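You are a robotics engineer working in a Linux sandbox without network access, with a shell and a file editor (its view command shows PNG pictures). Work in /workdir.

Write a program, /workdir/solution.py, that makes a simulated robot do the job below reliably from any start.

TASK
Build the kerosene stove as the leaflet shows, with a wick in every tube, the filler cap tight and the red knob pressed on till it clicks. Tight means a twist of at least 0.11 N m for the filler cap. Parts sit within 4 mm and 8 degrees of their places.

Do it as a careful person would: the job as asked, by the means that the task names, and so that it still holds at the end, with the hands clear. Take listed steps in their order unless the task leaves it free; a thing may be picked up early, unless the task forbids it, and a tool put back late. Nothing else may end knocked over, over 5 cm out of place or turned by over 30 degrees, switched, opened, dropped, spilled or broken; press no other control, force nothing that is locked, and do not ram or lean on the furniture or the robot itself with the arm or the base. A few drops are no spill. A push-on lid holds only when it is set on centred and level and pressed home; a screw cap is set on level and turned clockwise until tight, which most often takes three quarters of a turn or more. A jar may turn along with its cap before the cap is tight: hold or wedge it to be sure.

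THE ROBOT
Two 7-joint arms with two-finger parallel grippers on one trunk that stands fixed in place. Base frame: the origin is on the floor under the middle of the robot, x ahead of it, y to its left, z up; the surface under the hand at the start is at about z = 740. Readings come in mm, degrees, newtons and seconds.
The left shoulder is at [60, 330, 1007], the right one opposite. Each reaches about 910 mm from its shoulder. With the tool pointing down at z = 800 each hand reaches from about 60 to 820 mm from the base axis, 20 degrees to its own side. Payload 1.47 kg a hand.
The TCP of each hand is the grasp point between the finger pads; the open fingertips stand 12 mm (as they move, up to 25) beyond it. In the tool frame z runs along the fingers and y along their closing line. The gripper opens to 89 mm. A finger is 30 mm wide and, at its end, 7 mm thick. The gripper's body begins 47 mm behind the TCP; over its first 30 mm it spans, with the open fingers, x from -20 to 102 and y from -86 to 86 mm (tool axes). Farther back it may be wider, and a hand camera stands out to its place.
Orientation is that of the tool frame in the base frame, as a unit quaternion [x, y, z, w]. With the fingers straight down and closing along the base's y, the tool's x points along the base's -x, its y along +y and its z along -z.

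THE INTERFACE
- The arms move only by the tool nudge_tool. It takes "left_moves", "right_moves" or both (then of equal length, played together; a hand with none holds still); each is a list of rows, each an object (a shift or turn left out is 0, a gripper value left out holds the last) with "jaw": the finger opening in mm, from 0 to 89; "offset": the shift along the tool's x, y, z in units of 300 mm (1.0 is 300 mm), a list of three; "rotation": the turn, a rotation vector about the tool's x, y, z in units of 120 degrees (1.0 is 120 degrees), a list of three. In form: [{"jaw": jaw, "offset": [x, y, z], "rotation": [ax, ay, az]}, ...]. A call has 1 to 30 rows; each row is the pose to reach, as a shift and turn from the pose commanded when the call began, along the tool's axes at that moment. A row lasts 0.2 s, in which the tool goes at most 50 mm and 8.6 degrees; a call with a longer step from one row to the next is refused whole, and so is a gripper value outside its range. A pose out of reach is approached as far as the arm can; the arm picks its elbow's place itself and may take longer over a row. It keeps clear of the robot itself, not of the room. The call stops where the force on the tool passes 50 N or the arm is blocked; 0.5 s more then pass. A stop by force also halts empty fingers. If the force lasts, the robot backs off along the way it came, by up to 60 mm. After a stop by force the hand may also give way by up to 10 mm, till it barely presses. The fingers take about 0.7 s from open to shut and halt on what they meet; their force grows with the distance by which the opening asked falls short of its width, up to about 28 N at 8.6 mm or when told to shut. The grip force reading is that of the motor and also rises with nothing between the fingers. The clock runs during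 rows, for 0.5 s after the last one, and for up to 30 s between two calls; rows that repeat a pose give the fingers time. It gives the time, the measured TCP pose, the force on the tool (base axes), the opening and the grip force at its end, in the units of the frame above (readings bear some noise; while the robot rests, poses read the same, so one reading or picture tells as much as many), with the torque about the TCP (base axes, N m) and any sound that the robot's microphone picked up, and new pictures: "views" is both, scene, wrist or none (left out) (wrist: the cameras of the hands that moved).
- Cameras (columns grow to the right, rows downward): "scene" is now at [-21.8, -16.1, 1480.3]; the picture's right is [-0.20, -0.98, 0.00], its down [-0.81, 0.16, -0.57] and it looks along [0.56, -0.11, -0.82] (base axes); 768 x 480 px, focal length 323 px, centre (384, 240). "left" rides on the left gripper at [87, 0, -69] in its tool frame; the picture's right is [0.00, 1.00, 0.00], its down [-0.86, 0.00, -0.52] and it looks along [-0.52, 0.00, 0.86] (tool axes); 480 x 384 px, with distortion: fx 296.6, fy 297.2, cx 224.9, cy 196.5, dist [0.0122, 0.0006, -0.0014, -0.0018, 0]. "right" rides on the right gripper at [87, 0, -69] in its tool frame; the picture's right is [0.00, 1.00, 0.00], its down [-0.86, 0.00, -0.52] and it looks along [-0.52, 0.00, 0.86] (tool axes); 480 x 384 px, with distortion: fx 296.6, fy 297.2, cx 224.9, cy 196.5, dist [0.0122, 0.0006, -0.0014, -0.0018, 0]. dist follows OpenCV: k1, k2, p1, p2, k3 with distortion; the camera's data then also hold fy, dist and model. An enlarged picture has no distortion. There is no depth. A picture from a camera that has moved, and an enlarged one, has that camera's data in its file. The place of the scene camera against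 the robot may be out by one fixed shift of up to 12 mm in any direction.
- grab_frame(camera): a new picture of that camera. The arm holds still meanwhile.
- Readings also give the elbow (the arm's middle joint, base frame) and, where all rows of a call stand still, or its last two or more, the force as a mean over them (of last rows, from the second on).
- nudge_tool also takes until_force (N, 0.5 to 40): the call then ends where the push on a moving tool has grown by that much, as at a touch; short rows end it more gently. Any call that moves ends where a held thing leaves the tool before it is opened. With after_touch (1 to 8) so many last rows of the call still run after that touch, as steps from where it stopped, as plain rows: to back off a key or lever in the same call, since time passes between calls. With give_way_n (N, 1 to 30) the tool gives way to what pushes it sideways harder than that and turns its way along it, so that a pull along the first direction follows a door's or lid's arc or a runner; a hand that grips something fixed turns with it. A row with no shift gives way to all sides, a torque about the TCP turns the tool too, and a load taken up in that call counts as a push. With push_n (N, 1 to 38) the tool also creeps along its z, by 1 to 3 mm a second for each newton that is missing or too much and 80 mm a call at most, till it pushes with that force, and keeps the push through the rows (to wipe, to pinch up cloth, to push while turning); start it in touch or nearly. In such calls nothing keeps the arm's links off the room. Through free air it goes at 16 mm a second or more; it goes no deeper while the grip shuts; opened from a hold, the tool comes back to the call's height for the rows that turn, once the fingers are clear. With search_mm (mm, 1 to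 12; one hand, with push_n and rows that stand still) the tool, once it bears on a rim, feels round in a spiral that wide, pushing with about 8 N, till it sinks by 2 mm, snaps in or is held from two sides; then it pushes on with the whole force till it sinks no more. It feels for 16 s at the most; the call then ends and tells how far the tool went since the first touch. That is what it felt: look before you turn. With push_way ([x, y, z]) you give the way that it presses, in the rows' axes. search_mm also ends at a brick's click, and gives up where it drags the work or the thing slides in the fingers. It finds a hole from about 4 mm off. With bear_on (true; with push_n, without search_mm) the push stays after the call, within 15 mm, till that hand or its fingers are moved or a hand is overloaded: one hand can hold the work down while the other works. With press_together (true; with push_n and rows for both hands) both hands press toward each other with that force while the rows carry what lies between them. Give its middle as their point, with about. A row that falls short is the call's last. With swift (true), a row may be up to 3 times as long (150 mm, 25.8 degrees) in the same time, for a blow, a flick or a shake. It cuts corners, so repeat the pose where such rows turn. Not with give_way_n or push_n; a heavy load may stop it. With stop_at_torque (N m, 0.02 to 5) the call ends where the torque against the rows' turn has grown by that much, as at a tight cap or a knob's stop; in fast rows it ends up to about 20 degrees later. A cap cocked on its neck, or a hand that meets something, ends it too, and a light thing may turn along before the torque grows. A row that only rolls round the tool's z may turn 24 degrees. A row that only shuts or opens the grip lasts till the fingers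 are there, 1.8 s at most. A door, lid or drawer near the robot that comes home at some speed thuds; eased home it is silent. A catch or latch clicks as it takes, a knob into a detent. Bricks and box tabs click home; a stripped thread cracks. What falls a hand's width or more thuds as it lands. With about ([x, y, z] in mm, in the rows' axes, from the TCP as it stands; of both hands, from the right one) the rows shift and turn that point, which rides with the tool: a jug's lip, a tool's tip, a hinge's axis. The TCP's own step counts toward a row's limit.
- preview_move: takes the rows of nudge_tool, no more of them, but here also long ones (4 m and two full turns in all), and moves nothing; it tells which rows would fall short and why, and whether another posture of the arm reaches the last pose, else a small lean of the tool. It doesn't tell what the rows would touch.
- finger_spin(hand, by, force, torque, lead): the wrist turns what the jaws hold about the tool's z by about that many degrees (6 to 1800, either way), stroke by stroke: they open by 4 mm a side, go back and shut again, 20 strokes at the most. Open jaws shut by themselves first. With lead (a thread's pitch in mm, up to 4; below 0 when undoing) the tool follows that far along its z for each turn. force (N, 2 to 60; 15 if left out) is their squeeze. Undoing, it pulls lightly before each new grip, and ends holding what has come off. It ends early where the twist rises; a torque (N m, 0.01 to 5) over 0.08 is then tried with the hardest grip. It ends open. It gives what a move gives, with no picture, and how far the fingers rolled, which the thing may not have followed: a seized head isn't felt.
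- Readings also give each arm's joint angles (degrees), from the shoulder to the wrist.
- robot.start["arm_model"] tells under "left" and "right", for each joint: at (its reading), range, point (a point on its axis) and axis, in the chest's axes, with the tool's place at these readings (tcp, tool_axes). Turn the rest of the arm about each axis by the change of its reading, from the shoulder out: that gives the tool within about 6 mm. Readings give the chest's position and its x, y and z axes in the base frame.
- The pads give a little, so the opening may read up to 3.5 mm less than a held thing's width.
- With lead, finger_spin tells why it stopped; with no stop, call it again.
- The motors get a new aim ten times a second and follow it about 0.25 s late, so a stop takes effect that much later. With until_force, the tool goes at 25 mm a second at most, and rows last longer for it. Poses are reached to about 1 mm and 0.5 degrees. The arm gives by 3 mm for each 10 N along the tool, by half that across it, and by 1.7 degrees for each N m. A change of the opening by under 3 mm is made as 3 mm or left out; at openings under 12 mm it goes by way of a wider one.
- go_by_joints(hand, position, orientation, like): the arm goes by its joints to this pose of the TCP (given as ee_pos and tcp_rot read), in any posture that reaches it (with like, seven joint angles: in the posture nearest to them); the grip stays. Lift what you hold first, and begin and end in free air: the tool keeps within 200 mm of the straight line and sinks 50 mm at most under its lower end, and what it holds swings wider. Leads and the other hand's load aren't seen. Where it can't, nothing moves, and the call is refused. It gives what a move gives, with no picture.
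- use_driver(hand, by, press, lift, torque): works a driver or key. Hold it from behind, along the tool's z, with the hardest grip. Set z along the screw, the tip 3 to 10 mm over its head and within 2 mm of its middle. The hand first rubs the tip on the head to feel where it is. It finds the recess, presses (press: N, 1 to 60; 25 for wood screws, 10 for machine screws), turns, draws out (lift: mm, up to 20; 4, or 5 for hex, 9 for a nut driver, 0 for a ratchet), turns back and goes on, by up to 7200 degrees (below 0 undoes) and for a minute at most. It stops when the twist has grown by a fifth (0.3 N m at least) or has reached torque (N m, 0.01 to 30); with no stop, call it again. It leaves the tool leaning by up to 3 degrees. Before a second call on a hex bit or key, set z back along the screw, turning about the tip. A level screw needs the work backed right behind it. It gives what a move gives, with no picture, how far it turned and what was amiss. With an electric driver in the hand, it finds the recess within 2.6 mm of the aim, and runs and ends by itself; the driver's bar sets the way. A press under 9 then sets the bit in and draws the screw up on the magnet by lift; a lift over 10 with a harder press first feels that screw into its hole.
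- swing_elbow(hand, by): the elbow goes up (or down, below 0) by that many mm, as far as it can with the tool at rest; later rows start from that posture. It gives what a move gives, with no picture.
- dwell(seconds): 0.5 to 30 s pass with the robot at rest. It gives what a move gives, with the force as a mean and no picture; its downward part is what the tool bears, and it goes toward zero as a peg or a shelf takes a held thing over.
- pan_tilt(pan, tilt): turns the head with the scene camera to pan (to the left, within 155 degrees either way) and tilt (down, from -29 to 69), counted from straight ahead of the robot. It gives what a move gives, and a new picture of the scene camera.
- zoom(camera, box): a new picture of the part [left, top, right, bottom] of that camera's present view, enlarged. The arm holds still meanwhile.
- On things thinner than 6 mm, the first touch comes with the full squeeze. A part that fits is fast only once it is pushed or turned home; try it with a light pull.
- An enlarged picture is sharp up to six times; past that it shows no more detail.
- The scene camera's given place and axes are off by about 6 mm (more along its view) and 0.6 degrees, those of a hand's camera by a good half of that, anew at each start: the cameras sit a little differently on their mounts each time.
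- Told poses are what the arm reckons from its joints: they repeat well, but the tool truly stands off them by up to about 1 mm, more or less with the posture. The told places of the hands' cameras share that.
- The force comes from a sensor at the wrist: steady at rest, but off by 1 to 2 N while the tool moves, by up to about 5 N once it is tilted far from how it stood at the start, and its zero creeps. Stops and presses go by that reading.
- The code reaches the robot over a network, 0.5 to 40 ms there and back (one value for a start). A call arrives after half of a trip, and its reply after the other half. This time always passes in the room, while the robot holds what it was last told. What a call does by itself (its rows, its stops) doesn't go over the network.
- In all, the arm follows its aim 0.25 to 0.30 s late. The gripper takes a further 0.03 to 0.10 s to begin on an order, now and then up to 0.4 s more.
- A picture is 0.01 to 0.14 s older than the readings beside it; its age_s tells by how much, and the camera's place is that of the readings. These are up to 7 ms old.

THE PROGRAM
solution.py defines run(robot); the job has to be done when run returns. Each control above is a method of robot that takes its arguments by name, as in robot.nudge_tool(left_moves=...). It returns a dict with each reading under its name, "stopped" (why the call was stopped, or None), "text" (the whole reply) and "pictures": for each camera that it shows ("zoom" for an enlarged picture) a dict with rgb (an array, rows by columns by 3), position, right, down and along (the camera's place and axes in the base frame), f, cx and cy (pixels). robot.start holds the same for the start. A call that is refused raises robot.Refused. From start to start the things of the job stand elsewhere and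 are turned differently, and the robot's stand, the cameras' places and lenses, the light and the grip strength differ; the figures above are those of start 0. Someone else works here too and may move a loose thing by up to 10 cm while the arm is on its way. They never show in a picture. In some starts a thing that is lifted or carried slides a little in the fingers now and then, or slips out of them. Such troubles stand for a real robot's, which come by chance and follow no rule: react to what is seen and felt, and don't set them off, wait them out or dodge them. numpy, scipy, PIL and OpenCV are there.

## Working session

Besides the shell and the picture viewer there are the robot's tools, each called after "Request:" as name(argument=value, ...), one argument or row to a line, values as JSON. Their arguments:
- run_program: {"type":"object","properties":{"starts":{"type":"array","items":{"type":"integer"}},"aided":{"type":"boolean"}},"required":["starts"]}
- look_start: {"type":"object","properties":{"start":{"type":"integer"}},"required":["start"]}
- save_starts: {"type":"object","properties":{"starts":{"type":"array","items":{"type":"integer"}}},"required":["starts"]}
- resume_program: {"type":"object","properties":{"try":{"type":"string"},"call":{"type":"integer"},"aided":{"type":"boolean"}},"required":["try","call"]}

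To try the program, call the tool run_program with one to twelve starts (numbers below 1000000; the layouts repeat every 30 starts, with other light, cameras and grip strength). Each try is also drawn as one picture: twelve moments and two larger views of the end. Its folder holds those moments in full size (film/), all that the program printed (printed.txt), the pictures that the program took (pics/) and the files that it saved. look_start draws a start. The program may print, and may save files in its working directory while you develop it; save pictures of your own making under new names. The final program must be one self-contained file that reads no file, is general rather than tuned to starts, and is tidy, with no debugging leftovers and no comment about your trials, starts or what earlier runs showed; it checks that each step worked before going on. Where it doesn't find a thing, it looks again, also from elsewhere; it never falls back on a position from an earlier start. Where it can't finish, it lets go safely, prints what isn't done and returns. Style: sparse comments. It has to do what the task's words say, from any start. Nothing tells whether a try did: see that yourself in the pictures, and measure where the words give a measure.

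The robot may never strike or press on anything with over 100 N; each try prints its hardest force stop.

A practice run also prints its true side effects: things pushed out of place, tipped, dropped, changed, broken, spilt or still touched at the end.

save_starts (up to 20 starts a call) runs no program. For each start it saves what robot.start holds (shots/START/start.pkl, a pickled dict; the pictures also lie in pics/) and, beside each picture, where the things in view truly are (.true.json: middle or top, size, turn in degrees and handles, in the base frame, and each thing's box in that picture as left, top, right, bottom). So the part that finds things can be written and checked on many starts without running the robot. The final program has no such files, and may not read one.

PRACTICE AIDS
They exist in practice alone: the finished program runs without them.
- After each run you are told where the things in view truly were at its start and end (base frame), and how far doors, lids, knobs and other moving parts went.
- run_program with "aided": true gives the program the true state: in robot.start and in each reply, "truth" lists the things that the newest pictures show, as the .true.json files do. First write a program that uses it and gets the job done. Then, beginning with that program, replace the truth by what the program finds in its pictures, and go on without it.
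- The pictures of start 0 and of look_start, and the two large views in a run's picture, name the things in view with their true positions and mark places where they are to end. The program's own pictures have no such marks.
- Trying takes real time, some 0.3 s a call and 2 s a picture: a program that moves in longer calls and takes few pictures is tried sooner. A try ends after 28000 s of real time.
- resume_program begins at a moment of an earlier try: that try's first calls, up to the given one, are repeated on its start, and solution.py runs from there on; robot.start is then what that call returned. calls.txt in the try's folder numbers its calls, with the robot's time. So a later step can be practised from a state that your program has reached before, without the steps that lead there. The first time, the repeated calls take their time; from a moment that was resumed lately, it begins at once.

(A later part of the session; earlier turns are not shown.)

```bash
cd /workdir && sed -n 30,100p src/00_head.py; cat src/10_shapes.py
```

```text
def shift(x=0.0, y=0.0, z=0.0):
    pose = np.eye(4)
    pose[:3, 3] = x, y, z
    return pose


def turn(x=0.0, y=0.0, z=0.0):
    pose = np.eye(4)
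    pose[:3, :3] = cv2.Rodrigues(np.radians([x, y, z], dtype=float))[0]
    return pose


def motion(change):
    return shift(*change[:3]) @ turn(*change[3:])


def turn_of(pose):
    return Rotation.from_matrix(pose[:3, :3]).as_rotvec(degrees=True)


def inverse(pose):
    return np.linalg.inv(pose)


def row_count(a, b, speed):
    """How many rows the step from a to b is worth, at that many mm a row."""
    return max(norm(b[:3, 3] - a[:3, 3]) / speed, norm(turn_of(inverse(a) @ b)) / 7.8, 1e-6)


def carry(pose, points):
    return np.asarray(points) @ pose[:3, :3].T + pose[:3, 3]


def norm(vectors):
    return np.linalg.norm(vectors, axis=-1)


def polar(radius, angle):
    return radius * np.cos(np.radians(angle)), radius * np.sin(np.radians(angle))


def wrap(angle):
    return (angle + 180) % 360 - 180


def lean(pose):
    """Angle between the pose's z axis and the vertical."""
    return float(np.degrees(np.arccos(np.clip(pose[2, 2], -1, 1))))


def slant(tool):
    """Angle by which a tool points away from straight down."""
    return 180 - lean(tool)


def heading(pose):
    return np.degrees(np.arctan2(-pose[0, 1], pose[1, 1]))


def tool_down(yaw, tilt=0.0):
    """Tool orientation; a tilt above 0 swings the fingers toward the camera's side."""
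    return turn(z=yaw) @ turn(y=180 + tilt)


# ---------------------------------------------------------------- shapes

def circle(x, y, radius, z, count):
    angle = (np.arange(count) + 0.5) * 2 * np.pi / count
    cos, sin = np.cos(angle), np.sin(angle)
    return np.stack([x + radius * cos, y + radius * sin, z + 0 * cos], 1), np.stack([-sin, cos, 0 * cos], 1)


def segment(start, end, count):
    start, way = np.array(start, float), np.subtract(end, start)
    return start + np.outer((np.arange(count) + 0.5) / count, way), np.tile(way / norm(way), (count, 1))


class Shape:
    """Upright tubes (x, y, radius, bore, bottom, top) and the edges that show in a picture:
    rims (x, y, radius, z), the sides of walls (x, y, radius, bottom, top) and lines (start, end).
    Holes is the size of the dots on a perforated one."""

    def __init__(self, tubes=(), rims=(), walls=(), lines=(), holes=0.0):
        self.tubes, self.rims, self.walls, self.lines = list(tubes), list(rims), list(walls), list(lines)
        self.holes = holes

    def __add__(self, other):
        return Shape(self.tubes + other.tubes, self.rims + other.rims, self.walls + other.walls,
                     self.lines + other.lines)

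    def around(self, radius, angles):
        """Copies of a round shape on a circle."""
        spots = [polar(radius, angle) for angle in angles]
        return Shape(*([spot + row[2:] for spot in spots for row in rows]
                       for rows in (self.tubes, self.rims, self.walls)))

    def moved(self, x, y, z):
        """A round shape in another place."""
        return Shape([(x, y, r, bore, bottom + z, top + z) for _, _, r, bore, bottom, top in self.tubes],
                     [(x, y, r, height + z) for _, _, r, height in self.rims],
                     [(x, y, r, bottom + z, top + z) for _, _, r, bottom, top in self.walls])

    def edges(self, eye, spacing):
        """Points and tangents of the edges that the shape does not hide from the eye."""
        def count(length, least):
            return int(np.clip(length / spacing, least, 90))

        curves = [circle(x, y, r, z, count(2 * np.pi * r, 8)) for x, y, r, z in self.rims]
        curves += [segment(a, b, count(norm(np.subtract(a, b)), 1)) for a, b in self.lines]
        for x, y, r, bottom, top in self.walls:
            toward = np.degrees(np.arctan2(eye[1] - y, eye[0] - x))
            half = np.degrees(np.arccos(min(1, r / np.hypot(eye[0] - x, eye[1] - y))))
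            for dx, dy in (polar(r, toward + half), polar(r, toward - half)):
                curves.append(segment((x + dx, y + dy, bottom), (x + dx, y + dy, top), count(top - bottom, 2)))
        points, tangents = (np.vstack(rows) for rows in zip(*curves))
        shown = ~self.hides(points, eye)
        return points[shown], tangents[shown]

    def hides(self, points, eye, grow=-0.2):
        if not self.tubes:
            return np.zeros(len(points), bool)
        x, y, radius, bore, bottom, top = np.array(self.tubes, float).T
        ray = eye - points
        length = norm(ray)[:, None]
        dx, dy, dz = (ray / length + 1e-9).T[..., None]
        px, py, pz = points[:, :1] - x, points[:, 1:2] - y, points[:, 2:]
        low, high = np.sort([(bottom - grow - pz) / dz, (top + grow - pz) / dz], 0)
        low, high = np.maximum(low, 0), np.minimum(high, length)
        a, b, c = dx * dx + dy * dy, px * dx + py * dy, px * px + py * py

        def inside(r):
            root = np.sqrt(np.maximum(b * b - a * (c - r * r), 0))
            return np.maximum(np.minimum((root - b) / a, high) - np.maximum((-root - b) / a, low), 0)

        return (inside(radius + grow) - inside(np.maximum(bore - grow, 0)) * (bore > 0) > 0.3).any(1)

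    def distance(self, points):
        if not self.tubes:
            return np.full(len(points), np.inf)
        x, y, radius, bore, bottom, top = np.array(self.tubes, float).T
        off = np.hypot(points[:, :1] - x, points[:, 1:2] - y)
        across = np.maximum(off - radius, np.where(bore > 0, bore - off, -np.inf))
        along = np.maximum(bottom - points[:, 2:], points[:, 2:] - top)
        return np.where((across > 0) & (along > 0), np.hypot(across, along), np.maximum(across, along)).min(1)

    def lowest(self, pose):
        ends = carry(pose, [[(x, y, bottom), (x, y, top)] for x, y, _, _, bottom, top in self.tubes])
        return (ends[..., 2].min(1) - np.array(self.tubes)[:, 2] * norm(pose[2, :2])).min()

    def cloud(self):
        """Points on the surface, for keeping clear of it."""
        rings = [segment(a, b, int(norm(np.subtract(a, b)) / 6) + 1)[0] for a, b in self.lines]
        for x, y, radius, bore, bottom, top in self.tubes:
            profile = [(r, top) for r in np.arange(radius, bore - 0.1, -9)] + [(bore, top)]
            profile += [(radius, z) for z in np.arange(top - 12, bottom, -12)] + [(radius, bottom)] * (bottom == 0)
            rings += [circle(x, y, r, z, int(np.clip(2.5 * r, 1, 20 + 0.8 * r)))[0] for r, z in profile]
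        return np.vstack(rings)


def tube(radius, bottom, top, bore=0.0, rims=(), wall=None):
    return Shape([(0, 0, radius, bore, bottom, top)], [(0, 0) + rim for rim in rims],
                 [(0, 0, radius) + wall] if wall else [])


def sleeve(radius, height, wall, holes=0.0):
    bore = radius - wall
    rims = [(0, 0, r, z) for r in (radius, bore) for z in (height, 0)]
    return Shape([(0, 0, radius, bore, 0, height)], rims, [(0, 0, radius, 0, height)], holes=holes)


def fins(angles):
    shape = Shape()
    for angle in angles:
        corners = carry(turn(z=angle), [[69.5, -3, 26], [103.3, -3, 26], [103.3, 3, 26], [69.5, 3, 26]])
        shape += Shape(lines=zip(corners, np.roll(corners, 1, 0)))
        for radius in range(72, 103, 4):
            shape += tube(2.8, 0, 26).around(radius, [angle])
    return shape


WICK_CIRCLE, RIM_CIRCLE = 44.0, 94.0
TUBE_ANGLES, SOCKET_ANGLES, NECK_ANGLE = range(0, 360, 36), (60, 180, 300), 120

TANK = (tube(110.5, 0, 52, rims=[(111.2, 52)]) + tube(107, 52, 55) + tube(68.3, 55, 63, rims=[(68.3, 63)])
        + tube(53, 63, 71, rims=[(53.1, 71)]) + tube(26.5, 71, 79, rims=[(26.5, 79)])
        + tube(7.8, 71, 100, 6.0, [(7.7, 100), (5.6, 99)], (74, 98)).around(WICK_CIRCLE, TUBE_ANGLES)
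        + tube(11, 55, 84, 8, [(10.9, 84), (7.6, 83.3)], (62, 82)).around(RIM_CIRCLE, SOCKET_ANGLES)
        + (tube(10.8, 61, 71, 7.9, [(10.8, 71), (7.9, 71)]) + tube(14, 55, 61, rims=[(14, 61)])
           ).around(RIM_CIRCLE, [NECK_ANGLE])
        + (tube(8, 55, 65, rims=[(8, 65)], wall=(57, 64)) + tube(3.5, 65, 75, wall=(66, 73))).around(RIM_CIRCLE, [0]))
KNOB = (tube(13, 0, 13, rims=[(13, 0)], wall=(1, 12)) + tube(11.6, 21, 23, rims=[(11.6, 23)])
        + tube(13.8, 13, 21, rims=[(13.8, 13), (13.8, 21)], wall=(13.5, 20.5)))
KNOB_HOLE = tube(13, 0, 21, rims=[(4, 0)])
CAP = tube(15.1, 0, 16, rims=[(15.05, 16), (15.2, 0)], wall=(1, 14))
CAP_HOLE = tube(15.1, 0, 16, rims=[(11.8, 0)])
WICK = tube(5, 0, 52.4, rims=[(4.4, 52.4), (4.9, 2)], wall=(2, 51))
WICK_HOLDER = tube(11.2, 0, 18.4, rims=[(11.2, 18.4), (11.2, 0)], wall=(1, 17))
LEG_PIN = tube(7, 0, 125) + tube(3.9, 125, 131.5, wall=(126, 131.5)) + tube(1.5, 131.5, 138, rims=[(1.5, 138)])
LEG = LEG_PIN + Shape(rims=[(0, 0, 6.8, 125), (0, 0, 7, 1)], walls=[(0, 0, 7, 2, 124)])
LEG_HOLDER = tube(13.2, 0, 30, rims=[(13.2, 30), (13.2, 0)], wall=(1, 29))
INNER, OUTER, SHIELD = sleeve(31.5, 85, 2.5, 4.5), sleeve(58, 100, 2.5, 4.5), sleeve(73.5, 115, 2.3)
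SPREADER = tube(35, 8, 10.4, rims=[(35, 10.4)]) + tube(26, 0, 8) + tube(8.8, 10.4, 25, 0, [(8.6, 25)], (12, 24))
RING = (tube(107.6, 0, 2.3, 65.9, [(107.6, 2), (66.1, 0)]) + tube(69.4, 2.3, 15.2, 65.7, [(69.4, 15.2), (65.7, 15.2)])
        + Shape(rims=[polar(RIM_CIRCLE, a) + (5, 2) for a in (0, 120, 240)]) + fins((60, 180, 300)))


def sheet(lines):
    """Lines (across, up, across, up) on the leaflet, which leans back from its foot."""
    return Shape(lines=[carry(turn(y=30), [[0, a, b], [0, c, d]]) for a, b, c, d in lines])


LEAFLET = sheet([(-210, up, 210, up) for up in (1, 95, 183, 270, 300)] + [(y, 0, y, 300) for y in (-210, 210)]
                + [(101, 8, 101, 270), (0, 95, 0, 270), (-101, 95, -101, 270), (-52, 8, -52, 95)])
LEAFLET_BULK = (sheet([(-212, up, 212, up) for up in range(0, 306, 8)])
                + Shape(lines=[([x, y, 0], [x, y, min(x, 300 - x) * 1.73]) for y in (-212, 212)
                               for x in range(10, 300, 10)]))


LINK_RADIUS = 65.0


def fingertip(width):
    """How far the fingertips stand beyond the TCP."""
    return np.sqrt(55 ** 2 - (width / 2 - 10) ** 2) - 30.7


@functools.lru_cache(maxsize=256)
def hand_boxes(width):
    """The hand as boxes in the tool frame: their middles and half sizes."""
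    tip, inner = fingertip(width), width / 2
    knuckle = 56 + width / 3
    finger = [(15.7, inner, inner + 6.5, tip - 40, tip), (8, inner, inner + 13, tip - 45, tip - 7),
              (12, inner, inner + 22, tip - 53, tip - 38), (19, 0, knuckle - 14, tip - 64, tip - 48),
              (19, 0, knuckle, tip - 95, tip - 58)]
    boxes = [(-x, x, side * y0, side * y1, z0, z1) for x, y0, y1, z0, z1 in finger for side in (1, -1)]
    boxes += [(-37, 37, -52, 52, -170, -56), (-57, -30, -25, 25, -125, -78), (72, 111, -15, 15, -104, -61),
              (30, 95, -10, 10, -135, -90), (-52, 52, -52, 52, -300, -150)]
    bounds = np.array(boxes, float).reshape(-1, 3, 2)
    return bounds.mean(2), np.abs(bounds[..., 1] - bounds[..., 0]) / 2


def hand_distance(pose, width, points):
    middle, half = hand_boxes(round(width))
    local = carry(inverse(pose), points)
    local = local[(local > (middle - half).min(0) - 25).all(1) & (local < (middle + half).max(0) + 25).all(1)]
    outside = np.abs(local[:, None] - middle) - half
    return (norm(np.maximum(outside, 0)) + np.minimum(outside.max(2), 0)).min(initial=25)


def hand_hides(pose, width, points, eye):
    middle, half = hand_boxes(round(width))
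    local, eye = carry(inverse(pose), points), carry(inverse(pose), eye)
    apart = (np.abs(eye - middle) > half + 12).any(1)
    middle, half = middle[apart], half[apart] + 0.5
    ray = (eye - local + 1e-9)[:, None]
    near, far = np.sort([(middle - half - local[:, None]) / ray, (middle + half - local[:, None]) / ray], 0)
    return (np.minimum(far.min(2), 1) - np.maximum(near.max(2), 0) > 0.01).any(1)
```

```bash
cd /workdir && cat src/30_things.py
```

```text
# ---------------------------------------------------------------- the parts

# Paints: ranges of redness, yellowness and lightness.
GREEN = (-3, -0.18), (-1, 1), (-3, 1)
RED = (0.55, 4), (-1, 0.5), (-1.2, 2)
BRASS = (0.02, 0.5), (0.48, 4), (-1.1, 2)
BROWN = (0.34, 0.8), (0.1, 1.2), (-2.2, -0.3)
WOOD = (0.16, 0.42), (0.12, 0.5), (-0.9, 1)
PALE = (-0.05, 0.19), (-0.15, 0.15), (-0.7, 1)
GREY = (-0.08, 0.18), (-0.2, 0.17), (-1.4, -0.25)
DARK = (-0.14, 0.4), (-0.5, 0.5), (-4, -0.42)
NEUTRAL = (-0.1, 0.19), (-0.2, 0.17), (-1.6, 1)
BARE = (-0.08, 0.08), (-0.12, 0.12), (-0.8, 0.4)

STEEP = 46, -46, 53, -53, 60, -60, 75, -75, 90, -90


@dataclass(frozen=True)
class Grip:
    """The fingers close on the axis, or on a wall at the offset, and reach from top down to level."""
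    width: float
    level: float
    top: float
    offset: float = 0.0
    cost: float = 0.0
    tilts = 0, 12, -12, 22, -22, 31, -31, 39, -39, 46, -46

    def pose(self, tilt, side=1):
        """The tool in the part's frame, with the pads centred on the gripped stretch."""
        bite, slope = self.top - self.level, np.tan(np.radians(abs(tilt))) + 1e-9
        across = max(min(31 * np.cos(np.radians(tilt)), bite / slope) - bite * slope, 0) / 2
        way = 1 if tilt >= 0 else -1
        return (shift(way * across, side * self.offset, self.level) @ tool_down(0, tilt)
                @ shift(way * 15.5, 0, -fingertip(self.width)))


@dataclass(frozen=True)
class FlankGrip:
    """For a lying part: the leading corner of the pads stands at level and only so far beyond the axis."""
    width: float
    level: float
    beyond: float
    cost: float = 20.0
    tilts: tuple = (31, -31, 39, -39) + STEEP
    offset = 0.0

    def pose(self, tilt, side=1):
        way = np.sign(tilt)
        return (shift(-way * self.beyond, 0, self.level) @ tool_down(0, tilt)
                @ shift(-way * 15.5, 0, -fingertip(self.width)))


class EndGrip(FlankGrip):
    """For a rod that lies against something: a corner of each pad covers one of its ends."""

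    def pose(self, tilt, side=1):
        corner = shift(tilt * (15.5 - self.beyond), 0, self.beyond - fingertip(self.width))
        return shift(z=self.level) @ turn(x=90) @ tool_down(0) @ corner


@dataclass(eq=False)
class Kind:
    """A sort of part. Its marks (paint, weight, radius, heights) are rings of colour around its axis.
    Above its seat it is lined up at the hovers, meets its guide at entry and may be let go below guided.
    The telltale shows at one end only; a reversible part has two like ends."""
    name: str
    shape: Shape
    paint: tuple
    marks: tuple
    grips: tuple = ()
    hovers: tuple = ()
    entry: float = 0.0
    guided: float = 0.0
    count: int = 1
    holder: Shape = None
    telltale: Shape = None
    reversible: bool = False
    tipping: float = 0.0
    period: int = 0

    def radius(self):
        return max(np.hypot(x, y) + r for x, y, r, *_ in self.shape.tubes)

    def height(self):
        return max(row[5] for row in self.shape.tubes)

    @property
    def span(self):
        return max(self.radius, self.height / 2)

    @property
    def flip(self):
        return shift(z=self.height) @ turn(y=180)

    @property
    def may_lie(self):
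        return self.reversible or self.telltale is not None

    @property
    def slender(self):
        return bool(self.radius < 10)

    @property
    def tumbles(self):
        """So small that it may be found any way up."""
        return bool(self.span < 20)

    def rest(self, tip=0, angle=0):
        """The pose on a floor at the origin, tipped over toward that angle."""
        pose = turn(z=angle) @ turn(y=tip) @ shift(z=-self.height / 2)
        return shift(z=-self.shape.lowest(pose)) @ pose


STOVE = Kind('tank', TANK, GREEN, ((GREEN, 1, 88, (50,)), (GREEN, -0.5, 45, (66,)), (GREEN, -0.3, 130, (45,))),
             period=360)
KINDS = {kind.name: kind for kind in (
    Kind('heat shield', SHIELD, GREEN, ((GREEN, 1, 70, (40, 70, 100)), (GREEN, -0.5, 95, (70,))),
         (Grip(3.7, 101, 115, 72.3),), (138, 45), 8, 4, reversible=True, tipping=4),
    Kind('pot ring', RING, DARK, ((DARK, 1, 85, (7,)), (DARK, -0.6, 42, (7,)), (DARK, -0.4, 122, (7,))),
         (Grip(4.6, 4.5, 15, 67.5),), (55, 28), 13, 4, tipping=1, period=120),
    Kind('outer sleeve', OUTER, DARK, ((DARK, 1, 54, (25, 55, 85)), (DARK, -0.8, 80, (30, 80))),
         (Grip(4.5, 82, 100, 56.7),), (130, 72), 8, 4, reversible=True, tipping=5),
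    Kind('inner sleeve', INNER, DARK, ((DARK, 1, 26, (20, 45, 75)), (DARK, -0.8, 50, (20, 70))),
         (Grip(63, 60, 85), Grip(7, 68, 85, 29, 25), FlankGrip(63, 72, 10)), (70,), 8, 4, reversible=True, tipping=9),
    Kind('flame spreader', SPREADER, GREY, ((GREY, 1, 24, (14,)), (GREY, -0.8, 47, (12,))),
         (Grip(17.7, 14, 26),), (23,), 8, 4, tipping=5),
    Kind('leg', LEG, NEUTRAL, ((BROWN, 0.5, 9, (15, 28)), (GREY, 0.5, 0, (65, 90, 115))),
         (Grip(14, 103, 125), FlankGrip(14, 85, 4.5), FlankGrip(14, 112, 4.5, 28)), (45,), 30, 16,
         count=3, holder=LEG_HOLDER, telltale=LEG_PIN),
    Kind('wick', WICK, NEUTRAL, ((BROWN, 0.6, 9, (10, 18)), (PALE, 0.4, 0, (40, 52))),
         (Grip(10, 36, 53), FlankGrip(10, 45, 2.5), FlankGrip(10, 35, 2.5, 25), EndGrip(52, 26, 2.5, 40, (1, -1))),
         (45,), 30, 21, count=10, holder=WICK_HOLDER, reversible=True),
    Kind('red knob', KNOB, RED, ((RED, 1, 6, (12,)), (RED, -0.5, 24, (12,))),
         (Grip(27, 4, 21), Grip(27, 11, 21, cost=10), FlankGrip(27, 18, 10), FlankGrip(27, 25, 10, 25, STEEP),
          FlankGrip(27, 25, 6, 35, STEEP[4:])),
         (26,), 11, 4, telltale=KNOB_HOLE, tipping=14),
    Kind('filler cap', CAP, BRASS, ((BRASS, 1, 8, (9,)), (BRASS, -0.8, 26, (9,))),
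         (Grip(30, 3, 16), Grip(30, 8, 16, cost=15), FlankGrip(30, 18, 12),
          FlankGrip(30, 22, 7, 35, STEEP[4:])),
         (19,), 4, 2.5, telltale=CAP_HOLE, tipping=14))}


@dataclass(eq=False)
class Thing:
    shape: Shape
    pose: np.ndarray

    @property
    def cloud(self):
        return carry(self.pose, self.shape.cloud)

    def hides(self, points, eye):
        back = inverse(self.pose)
        return self.shape.hides(carry(back, points), carry(back, eye))

    def distance(self, points):
        return self.shape.distance(carry(inverse(self.pose), points))


class Leaflet(Thing):
    def distance(self, points):
        x, y, z = carry(inverse(self.pose), points).T
        return np.max([0.5 * z - 0.87 * x - 6, np.abs(y) - 212, x - 300], 0)


class Part(Thing):
    """A stray part does not stand as it was laid out. A fitted one has a seat in the tank's frame."""

    def __init__(self, kind, pose, in_holder=False, stray=False):
        super().__init__(kind.shape, pose)
        self.kind, self.in_holder, self.stray = kind, in_holder, stray
        self.examined, self.seat = False, None

    @property
    def axes(self):
        return self.pose @ shift(z=self.kind.height / 2)

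    @property
    def middle(self):
        return self.axes[:3, 3]

    @property
    def tipping(self):
        """How far its lean is in doubt."""
        return 0.5 if self.in_holder else max(self.kind.tipping, 3 if self.examined else 9 * self.stray)

    def clashes(self, things):
        """Tells whether it takes up the room of one of the things."""
        kind, cloud = self.kind, self.cloud
        hull = Thing(tube(kind.radius, 0, kind.height), self.pose)
        things = [thing for thing in things if norm(thing.pose[:2, 3] - self.middle[:2]) < 300]
        peers = [thing for thing in things if isinstance(thing, Part) and abs(thing.kind.radius - kind.radius) < 6]
        return (any(np.mean(thing.distance(cloud) < -1) > 0.15 for thing in things)
                or any(hull.distance([peer.middle])[0] < 3 for peer in peers))

    def flat(self):
        """The nearest pose in which it rests flat on the table, a board or the tank."""
        hinge, angle = np.cross(UP, self.pose[:3, 2]), lean(self.pose)
        hinge *= (90 * round(angle / 90) - angle) / (norm(hinge) + 1e-9)
        pose = shift(*self.middle) @ turn(*hinge) @ shift(*-self.middle) @ self.pose
        lowest = self.shape.lowest(pose)
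        return shift(z=min(TABLE - lowest, BOARD - lowest, SHELF - lowest, key=abs)) @ pose


# ---------------------------------------------------------------- finding things

class Area:
    """A rectangle of the table as a grid, and the views that show it."""

    def __init__(self, views, low, high, step=2.0):
        self.views, self.step = views, step
        self.xy = np.stack(np.meshgrid(*(np.arange(a, b, step) for a, b in zip(low, high)), indexing='ij'), -1)

    def flatten(self, view, image, z):
        """A view's map as it lies on the level plane at that height."""
        corner = np.array([[0, self.step, self.xy[0, 0, 0]], [self.step, 0, self.xy[0, 0, 1]], [0, 0, z], [0, 0, 1]])
        lens = np.array([[view.f, 0, view.centre[0]], [0, view.f, view.centre[1]], [0, 0, 1]])
        return cv2.warpPerspective(image, lens @ inverse(view.pose)[:3] @ corner, self.xy.shape[1::-1],
                                   flags=cv2.INTER_LINEAR | cv2.WARP_INVERSE_MAP)

    def paint(self, paint, z):
        """The share of the views in which each point at that height shows the paint."""
        total = np.zeros(self.xy.shape, np.float32)
        for view in self.views:
            total += self.flatten(view, view.painted(paint), z)
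        return total[..., 0] / (total[..., 1] + 75)

    def novelty(self, z):
        """Lower where the views show no change."""
        changes = [self.flatten(view, view.changed, z) for view in self.views if view.before]
        return 0.35 + 0.65 * np.max(changes, 0) if changes else np.ones(self.xy.shape[:2], np.float32)

    def grains(self, heights, known):
        """The edges on which the views agree at each height, apart from those of the known things."""
        totals = np.zeros((len(heights),) + self.xy.shape[:2] + (3,), np.float32)
        for view in self.views:
            scale = view.scale(np.r_[self.xy.mean((0, 1)), TABLE])
            weight, unknown = np.float32(min(scale, 1.5) ** 2 / 255), view.unexplained(known, min(scale, 3))
            for total, z in zip(totals, heights):
                free = weight * cv2.erode(self.flatten(view, view.free, z), None)[..., None]
                grain = grain_of(self.flatten(view, view.blurred(0.8), z), 1.0)
                total[..., :2] += free * grain * (self.flatten(view, unknown, z) > 128)[..., None]
                total[..., 2:] += free
        return totals[..., :2] / (totals[..., 2:] + 0.5)

    def gather(self, image, points, values=1.0):
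        """At each place, the mean of a map at these offsets from it, times the values."""
        reach = int(np.abs(points).max() / self.step) + 4
        cells = np.arange(-reach, reach + 1) * self.step
        along_x, along_y = (np.maximum(1 - np.abs(cells - points[:, i, None]) / self.step, 0) for i in (0, 1))
        return cv2.filter2D(image, -1, np.float32((along_x.T * values) @ along_y / len(points)))

    def likeness(self, marks):
        score = 0
        for paint, weight, radius, heights in marks:
            found = sum(self.paint(paint, TABLE + 5 + z) for z in heights) / len(heights)
            found = cv2.GaussianBlur(found, (0, 0), (1 + 0.03 * radius) / self.step)
            score = score + weight * self.gather(found, circle(0, 0, radius, 0, 12 + 2 * radius)[0])
        return score

    def outlined(self, grain, points, tangents):
        """At each place, how well the edges follow an outline."""
        tx, ty = tangents[:, 0], tangents[:, 1]
        return self.gather(grain[..., 0], points, tx * tx - ty * ty) - self.gather(grain[..., 1], points, 2 * tx * ty)

    def peaks(self, score, apart):
        score = score.copy()
        while score.max() > 0.1:
            cell = np.unravel_index(score.argmax(), score.shape)
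            yield float(score[cell]), cell
            score[norm(self.xy - self.xy[cell]) < apart] = 0


def standing_guesses(kind, area, others):
    """Likely parts by their colours, as they stand on the table or in holders."""
    score = area.likeness(kind.marks)
    for other in others:
        if not kind.tumbles or other.kind is STOVE:
            score[norm(area.xy - other.middle[:2]) < other.kind.radius + 0.6 * kind.radius] = 0
    floor = BOARD if kind.holder else TABLE + 5 * (kind.tipping > 0)
    for likeness, cell in area.peaks(score, 8 + kind.radius):
        yield likeness, Part(kind, shift(*area.xy[cell], floor), in_holder=kind.holder is not None)


def stray_guesses(kind, area, floors, known):
    """Likely parts by their outline from above, standing or lying on any of the floors."""
    radius, half = kind.radius, kind.height / 2
    rim, level = max(row[2:] for row in kind.shape.rims)
    ways = {level: [(kind.rest(), *circle(0, 0, rim, 0, 48))]}
    if kind.may_lie:
        sides = [segment((-half, y, 0), (half, y, 0), 30) for y in (-radius, radius)]
        ends = [segment((x, -radius, 0), (x, radius, 0), int(30 * radius / half)) for x in (-half, half)]
        beyond = [(points + (half + 12) * np.sign(points[:, :1]) * [1, 0, 0], tangents[:, [1, 0, 2]])
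                  for points, tangents in (segment((-15, y, 0), (15, y, 0), 8) for y in (-radius, radius))]
        lines = [np.vstack(rows) for rows in zip(*sides, *ends, *beyond)]
        ways[radius] = [(kind.rest(90, angle), *(carry(turn(z=angle), rows) for rows in lines))
                        for angle in np.arange(0, 180, min(15, 220 / half))]
    best, poses = np.zeros(area.xy.shape[:2], np.float32), []
    which = np.zeros(best.shape, int)
    for level, rests in ways.items():
        for floor, grain in zip(floors, area.grains(floors + level, known)):
            grain = cv2.GaussianBlur(grain, (0, 0), (0.5 + 0.06 * radius) / area.step)
            tint = (0.3 + area.paint(kind.paint, floor + level)) * area.novelty(floor + level)
            for rest, points, tangents in rests:
                score = area.outlined(grain, points, tangents) * area.gather(tint, 0.6 * points)
                which[score > best], best = len(poses), np.maximum(best, score)
                poses.append(shift(z=floor) @ rest)
    return [(likeness, Part(kind, shift(*area.xy[cell]) @ poses[which[cell]], stray=True))
            for likeness, cell in itertools.islice(area.peaks(best, 5 + 0.6 * kind.span), 40)]


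def best_turn(shape, pose, views, others, period):
    """The pose turned about its own axis, and shifted a little, to where the pictures support it best."""
    changes = np.array([[x, y, 0, 0, 0, 0] for x in range(-9, 10, 3) for y in range(-9, 10, 3)], float)
    options = []
    for angle in range(0, period, 4):
        fit = Fit(shape, pose @ turn(z=angle), pose, [0] * 6, views, others)
        support = sum((o.support(changes, 3.5 * o.scale) for o in fit.outlines(6.0)), np.zeros(len(changes)))
        fit.change = changes[support.argmax()]
        options.append((support.max(), fit.pose))
    return max(options, key=lambda option: option[0])[1]


def nearest_views(views, point, count, others=()):
    def worth(view):
        hidden = view.robot_hides(point[None])[0] or any(other.hides(point[None], view.eye)[0] for other in others)
        return view.scale(point) * view.covers(view.project(point), 0) * (1 - 0.7 * hidden)

    return [view for view in sorted(views, key=worth, reverse=True)[:count] if worth(view) > 0]


def telltale_support(kind, fit):
    """Above 0 where the telltale shows, below 0 where it should and does not."""
    if kind.telltale is None:
        return 0.0
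    sign = Fit(kind.telltale, fit.pose, fit.axes, [0] * 6, fit.views, fit.others)
    sign.slips = fit.slips
    return sign.quality(2.5) - 0.3 * sign.seen / (sign.seen + 10)


def recognise(part, views, others):
    """Moves a guessed part to its best fit in the views and gives the quality of that."""
    kind, poses = part.kind, [part.pose]
    others = [other for other in others if norm(other.pose[:2, 3] - part.middle[:2]) < 260]
    views = nearest_views(views, part.middle, 5, others)
    if kind.period:
        poses = [best_turn(kind.shape, part.pose, views[:2], others, kind.period)]
    elif kind.tumbles:
        poses += [shift(*part.middle) @ turn(z=angle) @ turn(y=tip) @ shift(z=-kind.height / 2)
                  for tip, angle in [(0, 0), (180, 0)] + [(90, angle) for angle in range(0, 360, 30)]]
    elif kind.telltale and not part.in_holder:
        poses.append(part.pose @ kind.flip)
    stray, tipping = 2.5 + 0.05 * kind.radius, part.tipping
    doubt = [stray, stray, (4 + 0.05 * kind.span * part.stray) if tipping > 0.5 else 1, tipping, tipping, 2 * bool(kind.period)]
    shape = kind.shape + kind.holder if part.in_holder else kind.shape
    fits = [Fit(shape, pose, pose @ shift(z=kind.height / 2), doubt, views, others).search().refine() for pose in poses]
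    worths = [fit.quality() + 0.5 * telltale_support(kind, fit) for fit in fits]
    fit = fits[np.argmax(worths)]
    if len(fits) > 1: log('   ways', sorted([(round(w, 2), round(f.quality(), 2), round(lean(f.pose))) for w, f in zip(worths, fits)])[::-1][:5])  #DEV
    part.pose = fit.pose @ kind.flip if kind.reversible and lean(fit.pose) > 90 else fit.pose
    if part.in_holder:
        bare = Fit(kind.shape, fit.pose, fit.axes, [0] * 6, views, others + [Thing(kind.holder, fit.pose)])
        bare.slips = fit.slips
        return min(fit.quality(), bare.quality() + 0.1)
    return min(fit.quality(), fit.weaker_side() + 0.13) if kind.slender else fit.quality()


def close_fit(part, views, others):
    """The exact pose of a known part; resting flat where the pictures allow that."""
    kind, tipping, spin = part.kind, 0.6 * part.tipping, 1.5 * bool(part.kind.period)
    shape = kind.shape + kind.holder if part.in_holder else kind.shape
    others = [other for other in others if other.shape is not kind.holder or norm(other.pose[:2, 3] - part.middle[:2]) > 15]
    doubt = [2.5, 2.5, 0.3 if part.in_holder else 2, tipping, tipping, spin]
    fit = Fit(shape, part.pose, part.axes, doubt, views, others).search().align().refine()
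    flat = Part(kind, Part(kind, fit.pose).flat())
    if norm(turn_of(inverse(flat.pose) @ fit.pose)) < 0.7 * part.tipping and norm(flat.pose[:3, 3] - fit.pose[:3, 3]) < 6:
        doubt = [1.5, 1.5, 0.2, 0.1, 0.1, 2 if 45 < lean(flat.pose) < 135 else spin]
        level = Fit(shape, flat.pose, shift(*flat.middle), doubt, views, others).search(3).align().refine()
        return level if level.quality() > fit.quality() - 0.1 else fit
    return fit


def detect(count, guesses, views, others):
    """The best fitting of the guessed parts that take up no room of the others."""
    tried, found = [], []
    for likeness, part in itertools.islice((guess for guess in guesses if not guess[1].clashes(others)), count + 14):
        if len(found) == count and min(worth for worth, _, other in tried if other in found) > likeness + 0.7:
            break
        quality = recognise(part, views, others)
        tried.append((quality + likeness, quality, part))
        found = []
        for worth, quality, part in sorted(tried, key=lambda row: -row[0]):
            if len(found) < count and (quality > 0.42 or quality > 0.3 and worth > 0.8) and not part.clashes(others + found):
                found.append(part)
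    if tried: log(part.kind.name, [(round(w - q, 2), round(q, 2)) for w, q, _ in tried])  #DEV
    return found


def find_leaflet(views, tank):
    """The leaflet stands behind the work, facing the robot."""
    fits = []
    for x, y in itertools.product(range(140, 400, 80), range(-360, 460, 80)):
        pose = shift(tank[0] + x, tank[1] + y, TABLE)
        fits.append(Fit(LEAFLET, pose, pose, [30, 30, 0, 0, 0, 6], views[:1]).search(7, 300))
    fits = sorted(fits, key=Fit.quality)[-3:]
    fits = [Fit(LEAFLET, fit.pose, fit.pose, [6, 6, 1, 0, 0.5, 1.5], views).search(5) for fit in fits]
    best = max(fits, key=Fit.quality)
    log('leaflet', best.pose[:2, 3], round(heading(best.pose)), round(best.quality(), 2))  #DEV
    return [Leaflet(LEAFLET_BULK, best.pose)] if best.quality() > 0.25 else []
```

```bash
cd /workdir && cat src/40_arm.py; cat dev/slides.py; python3 dev/slides.py 02 | grep -v '[0-9] $' | cut -c1-200
```

```text
# ---------------------------------------------------------------- arms

class Arm:
    """Its load lay in the tool's frame as taken and now lies at hold; felt is how far it hung below at a touch."""
    WRIST_BACK, WRIST_ASIDE, UPPER, FORE = 247.0, 76.0, 297.7, 351.2
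    NEAR, FAR = 160.0, 636.0
    HOME_JOINTS = [-9, -36, 0, 118, 0, 97, 81]

    def __init__(self, robot, name):
        self.robot, self.name = robot, name
        self.side = 1 if name == 'left' else -1
        self.shoulder = np.array([60.0, 330.0 * self.side, 1007.0])
        self.reply = robot.start
        self.aim = self.pose
        self.home = shift(330, 370 * self.side, 1150) @ tool_down(-90 * self.side)
        self.load = self.grip = self.taken = self.hold = self.felt = None

    def read(self, key):
        return np.array(self.reply[f'{self.name}_{key}'], float)

    @property
    def pose(self):
        pose = shift(*self.read('ee_pos'))
        pose[:3, :3] = Rotation.from_quat(self.read('tcp_rot')).as_matrix()
        return pose

    @property
    def width(self):
        return float(self.read('width'))

    @property
    def empty(self):
        return self.width < 1.5

    def bearing(self, point):
        return np.degrees(np.arctan2(point[1] - self.shoulder[1], point[0] - self.shoulder[0]))

    def winding(self, pose):
        """Roll of the wrist, 0 to 360; the last joint's stops lie at both ends."""
        return (heading(pose) - self.bearing(pose[:3, 3])) % 360

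    def wrist(self, pose):
        flange = carry(pose, [0, 0, -self.WRIST_BACK]) - self.shoulder
        aside = flange - pose[:3, 2] * (flange @ pose[:3, 2])
        return flange - self.WRIST_ASIDE * aside / norm(aside)

    def links(self):
        """Points along the upper arm and the forearm."""
        elbow, wrist = self.read('elbow'), self.shoulder + self.wrist(self.pose)
        return np.vstack([np.linspace(self.shoulder, elbow, 6), np.linspace(elbow, wrist, 7)])

    def bend(self, pose):
        """Angle by which the tool points below the forearm's axis; near 0 the wrist may flip over."""
        wrist = self.wrist(pose)
        span = norm(wrist)
        at_wrist = np.arccos(min(1, (span ** 2 + self.FORE ** 2 - self.UPPER ** 2) / (2 * span * self.FORE)))
        pitch = np.arcsin(wrist[2] / span) - at_wrist - np.radians(12.7)
        return np.degrees(np.arcsin(pose[:3, 2] @ np.r_[wrist[:2] / norm(wrist[:2]) * np.sin(pitch), -np.cos(pitch)]))

    def slack(self, pose):
        """How far inside the arm's reach a pose lies."""
        span = norm(self.wrist(pose))
        if not self.NEAR < span < self.FAR:
            return min(self.FAR - span, span - self.NEAR)
        return min(self.FAR - span, span - self.NEAR, 3 * (160 - abs(self.winding(pose) - 180)), 3 * self.bend(pose))

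    def within_reach(self, pose):
        for _ in range(4):
            wrist = self.wrist(pose)
            excess = norm(wrist) - np.clip(norm(wrist), self.NEAR, self.FAR)
            if not excess:
                break
            pose = shift(*polar(-excess, self.bearing(pose[:3, 3]))) @ pose
        return pose

    def between(self, a, b, fractions):
        """Poses on the way from a to b that keep within reach, and the wrist bent and off its stops."""
        lean_a, lean_b = (turn(z=-heading(p)) @ shift(*-p[:3, 3]) @ p for p in (a, b))
        swing = turn_of(inverse(lean_a) @ lean_b)
        wind_a, wind_b = self.winding(a), self.winding(b)
        least_bend, poses = min(25, self.bend(a), self.bend(b)), []
        for s in fractions:
            point = a[:3, 3] + s * (b[:3, 3] - a[:3, 3])
            yaw = self.bearing(point) + wind_a + s * (wind_b - wind_a)
            pose = shift(*point) @ turn(z=yaw) @ lean_a @ turn(*s * swing)
            if 0.001 < s < 0.999:
                lack = max(0, least_bend - self.bend(pose))
                pose = shift(*point) @ turn(*polar(lack, self.bearing(point) + 90)) @ shift(*-point) @ pose
                pose = self.within_reach(pose)
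            poses.append(pose)
        return poses

    def glide(self, a, b, speed=45.0, ramp=2):
        """Rows of an eased move."""
        marks = np.linspace(0, 1, 25)
        probe = self.between(a, b, marks)
        cost = np.cumsum([0] + [row_count(p, q, speed) for p, q in zip(probe, probe[1:])])
        count = int(np.ceil(cost[-1])) + ramp
        middle = np.arange(count) + 0.5
        steps = np.minimum(1, np.minimum(middle, count - middle) / max(ramp, 0.5))
        poses = [a]
        for pose in self.between(a, b, np.interp(np.cumsum(steps) / steps.sum() * cost[-1], cost, marks)):
            last, parts = poses[-1], int(row_count(poses[-1], pose, 45) / 1.08) + 1
            step = inverse(last) @ pose
            poses += [last @ motion(np.r_[step[:3, 3], turn_of(step)] * (i + 1) / parts) for i in range(parts)]
        return poses[1:]

    def rows(self, poses, jaw=None):
        rows, swing = [], np.zeros(3)
        for pose in poses:
            step = inverse(self.aim) @ pose
            short = turn_of(step)
            swing = min(short, short * (1 - 360 / max(norm(short), 1e-6)), key=lambda way: norm(way - swing))
            rows.append({'offset': (step[:3, 3] / 300).tolist(), 'rotation': (swing / 120).tolist()})
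        return rows if jaw is None else [{**row, 'jaw': float(jaw)} for row in rows]

    def play(self, poses, jaw=None, **options):
        """Runs through the poses; gives the reason for a stop, or None."""
        while poses:
            count = 1
            while count < min(30, len(poses)) and norm(turn_of(inverse(self.aim) @ poses[count])) < 170:
                count += 1
            part, poses = poses[:count], poses[count:]
            self.reply = self.robot.nudge_tool(**{f'{self.name}_moves': self.rows(part, jaw)}, **options)
            self.aim = part[-1]
            self.say(f'play{count}')  #DEV
            stop = self.reply['stopped'] or ('out of reach' if 'out of reach' in self.reply['text'] else None)
            if stop or 'push_n' in options:
                self.aim = self.pose
            if self.load and self.empty:
                part, self.load = self.load, None
                part.pose = self.pose @ self.hold
                raise Trouble(f'the {part.kind.name} slipped out of the fingers')
            if stop:
                return stop
        return None

    def settle(self):
        """Corrects the commanded pose where a stop has left it unknown."""
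        goal = self.aim
        for _ in range(3):
            miss = inverse(goal) @ self.pose
            if norm(miss[:3, 3]) < 1.5 and norm(turn_of(miss)) < 0.8:
                return
            log('   settle', miss[:3, 3], turn_of(miss))  #DEV
            self.aim = self.pose
            if self.feel(goal):
                break
        if norm(self.pose[:3, 3] - goal[:3, 3]) > 3:
            self.aim = self.pose
            raise Trouble(f'the {self.name} hand did not reach its place')

    def move(self, *goals, jaw=None, speed=45.0, rest=2):
        poses = []
        for a, b in zip((self.aim,) + goals, goals):
            poses += self.glide(a, b, speed)
        stop = self.play(poses + [goals[-1]] * rest, jaw)
        if stop:
            raise Trouble(stop)
        self.settle()

    def feel(self, goal, speed=4.0, force=4.0):
        """A slow move that ends at a touch; tells whether it did."""
        self.play(self.glide(self.aim, goal, speed, 1) + [goal], until_force=force)
        return bool(self.reply['stopped'])

    def jaws(self, opening):
        self.play([self.aim] * 3, opening)
        return self.width

    def can_follow(self, *goals):
        marks = np.linspace(0, 1, 30 // len(goals) + 1)[1:]
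        poses = [pose for a, b in zip((self.aim,) + goals, goals) for pose in self.between(a, b, marks)]
        text = self.robot.preview_move(**{f'{self.name}_moves': self.rows(poses)})['text']
        log('   preview', text[:300])  #DEV
        return 'every row is in reach' in text

    @property
    def twisted(self):
        joints = self.read('joint angles')
        return abs(joints[2]) > 55 or abs(joints[4]) > 110 or joints[5] < 0

    def untwist(self):
        """Goes home by the joints, into a posture with the elbow up."""
        self.reply = self.robot.go_by_joints(
            hand=self.name, position=self.home[:3, 3].tolist(), like=self.HOME_JOINTS,
            orientation=Rotation.from_matrix(self.home[:3, :3]).as_quat().tolist())
        self.aim = self.pose
        self.say('untwist')  #DEV

    def raise_elbow(self):
        wrist = self.wrist(self.aim)
        span = norm(wrist)
        along = (span ** 2 + self.UPPER ** 2 - self.FORE ** 2) / (2 * span)
        across = np.sqrt(max(self.UPPER ** 2 - along ** 2, 0))
        top = self.shoulder[2] + (along * wrist[2] + across * norm(wrist[:2])) / span
        sag = top - self.read('elbow')[2]
        if sag > 20:
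            with contextlib.suppress(self.robot.Refused):
                self.reply = self.robot.swing_elbow(hand=self.name, by=float(sag))
            self.say(f'elbow {sag:.0f}')  #DEV

    def say(self, tag):  #DEV
        L, h = self.reply, self.name  #DEV
        extra = [l for l in L['text'].split('\n') if not l.startswith(('time', 'left_', 'right_', 'chest', 'head', 'left joints', 'right joints'))]  #DEV
        log('   ', tag, 't', L['time'], h[0], L[h + '_ee_pos'], 'y%.0f l%.0f' % (heading(self.pose), 180 - lean(self.pose)), 'F', L[h + '_ft_force'], 'Tz', L[h + '_ft_torque'][2], 'w', L[h + '_width'], 'q', [int(q) for q in L[h + '_joint angles']], 'b%.0f' % self.bend(self.pose), 'e', (self.pose - self.aim)[:3, 3].round(1), extra or '')  #DEV
import sys,re,glob
for d in sorted(sum([glob.glob('runs/'+a+'*') for a in sys.argv[1:]],[])):
    kind=None; out=[]; first=False
    for l in open(d+'/log.txt'):
        m=re.match(r'==== (.*) go (\d)',l)
        if m: kind=m.group(1); first=True
        if 'slipped out' in l: out.append(kind[:6]+':OUT')
        m=re.search(r'fit\d+ held q.* d \[([^\]]*)\] rot \[([^\]]*)\]',l)
        if m:
            dd=[float(x) for x in m.group(1).split()]; r=[float(x) for x in m.group(2).split()]
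            if dd[2]<-3.2 or max(map(abs,r))>4: out.append('%s:%.0f/%.0f%s'%(kind[:6],dd[2],max(map(abs,r)),'' if first else "'"))
            first=False
    print(d[5:],' '.join(out))
021_start101 inner :-20/1 inner :-4/1'
021_start84 leg:-4/3'
021_start85 flame :OUT outer :-5/0 heat s:-7/0 pot ri:-4/2
021_start86 pot ri:-5/4
021_start87 wick:-4/2' heat s:-5/2
021_start89 outer :-4/0 pot ri:-3/2
022_start114 heat s:OUT
022_start117 flame :-5/1 pot ri:-4/2 pot ri:-4/0'
022_start120 flame :-4/2
022_start121 wick:-8/15 wick:-5/1' wick:-5/2' leg:-3/0 pot ri:-3/1
022_start122 filler:-4/0 wick:-2/14 wick:-7/16' pot ri:-5/2
022_start123 leg:11/9' leg:19/26
022_start129 filler:OUT
022_start131 wick:-0/4 pot ri:-10/6
023_start124 outer :-3/0'
023_start126 wick:-5/1 wick:-3/1'
023_start127 pot ri:-3/1
023_start128 wick:-4/0 pot ri:OUT
023_start130 wick:OUT wick:OUT
023_start132 inner :-6/0 heat s:OUT heat s:-11/3 pot ri:-4/2
024_start134 red kn:OUT wick:OUT wick:OUT wick:OUT wick:-3/0 outer :-8/0 heat s:OUT leg:OUT
024_start135 red kn:OUT filler:OUT wick:OUT wick:OUT wick:OUT outer :-7/1 leg:OUT
024_start136 red kn:OUT filler:OUT wick:OUT leg:OUT
024_start137 filler:OUT wick:OUT wick:OUT wick:OUT inner :OUT heat s:OUT leg:OUT
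024_start138 leg:OUT leg:OUT leg:OUT pot ri:-3/2
024_start139 red kn:OUT wick:OUT wick:OUT wick:OUT inner :OUT outer :OUT outer :-7/2 outer :-10/3' outer :-5/0' leg:OUT pot ri:OUT pot ri:-4/3
025_start140 wick:OUT wick:OUT wick:OUT wick:OUT leg:OUT leg:OUT leg:OUT
025_start141 wick:OUT wick:OUT leg:OUT leg:OUT leg:OUT leg:OUT leg:OUT leg:OUT leg:OUT
025_start143 wick:OUT wick:OUT wick:OUT wick:OUT wick:OUT wick:-15/1 wick:-15/0' wick:-20/0' wick:-20/0' wick:-15/1'
026_start170 wick:OUT heat s:-4/0' leg:-20/1 pot ri:OUT pot ri:OUT pot ri:OUT pot ri:OUT
026_start171 pot ri:-3/2
026_start172 pot ri:-3/1
026_start173 leg:-4/0 pot ri:-5/2Traceback (most recent call last):
  File "/workdir/dev/slides.py", line 4, in <module>
    for l in open(d+'/log.txt'):
             ~~~~^^^^^^^^^^^^^^
FileNotFoundError: [Errno 2] No such file or directory: 'runs/027_start170/log.txt'
```

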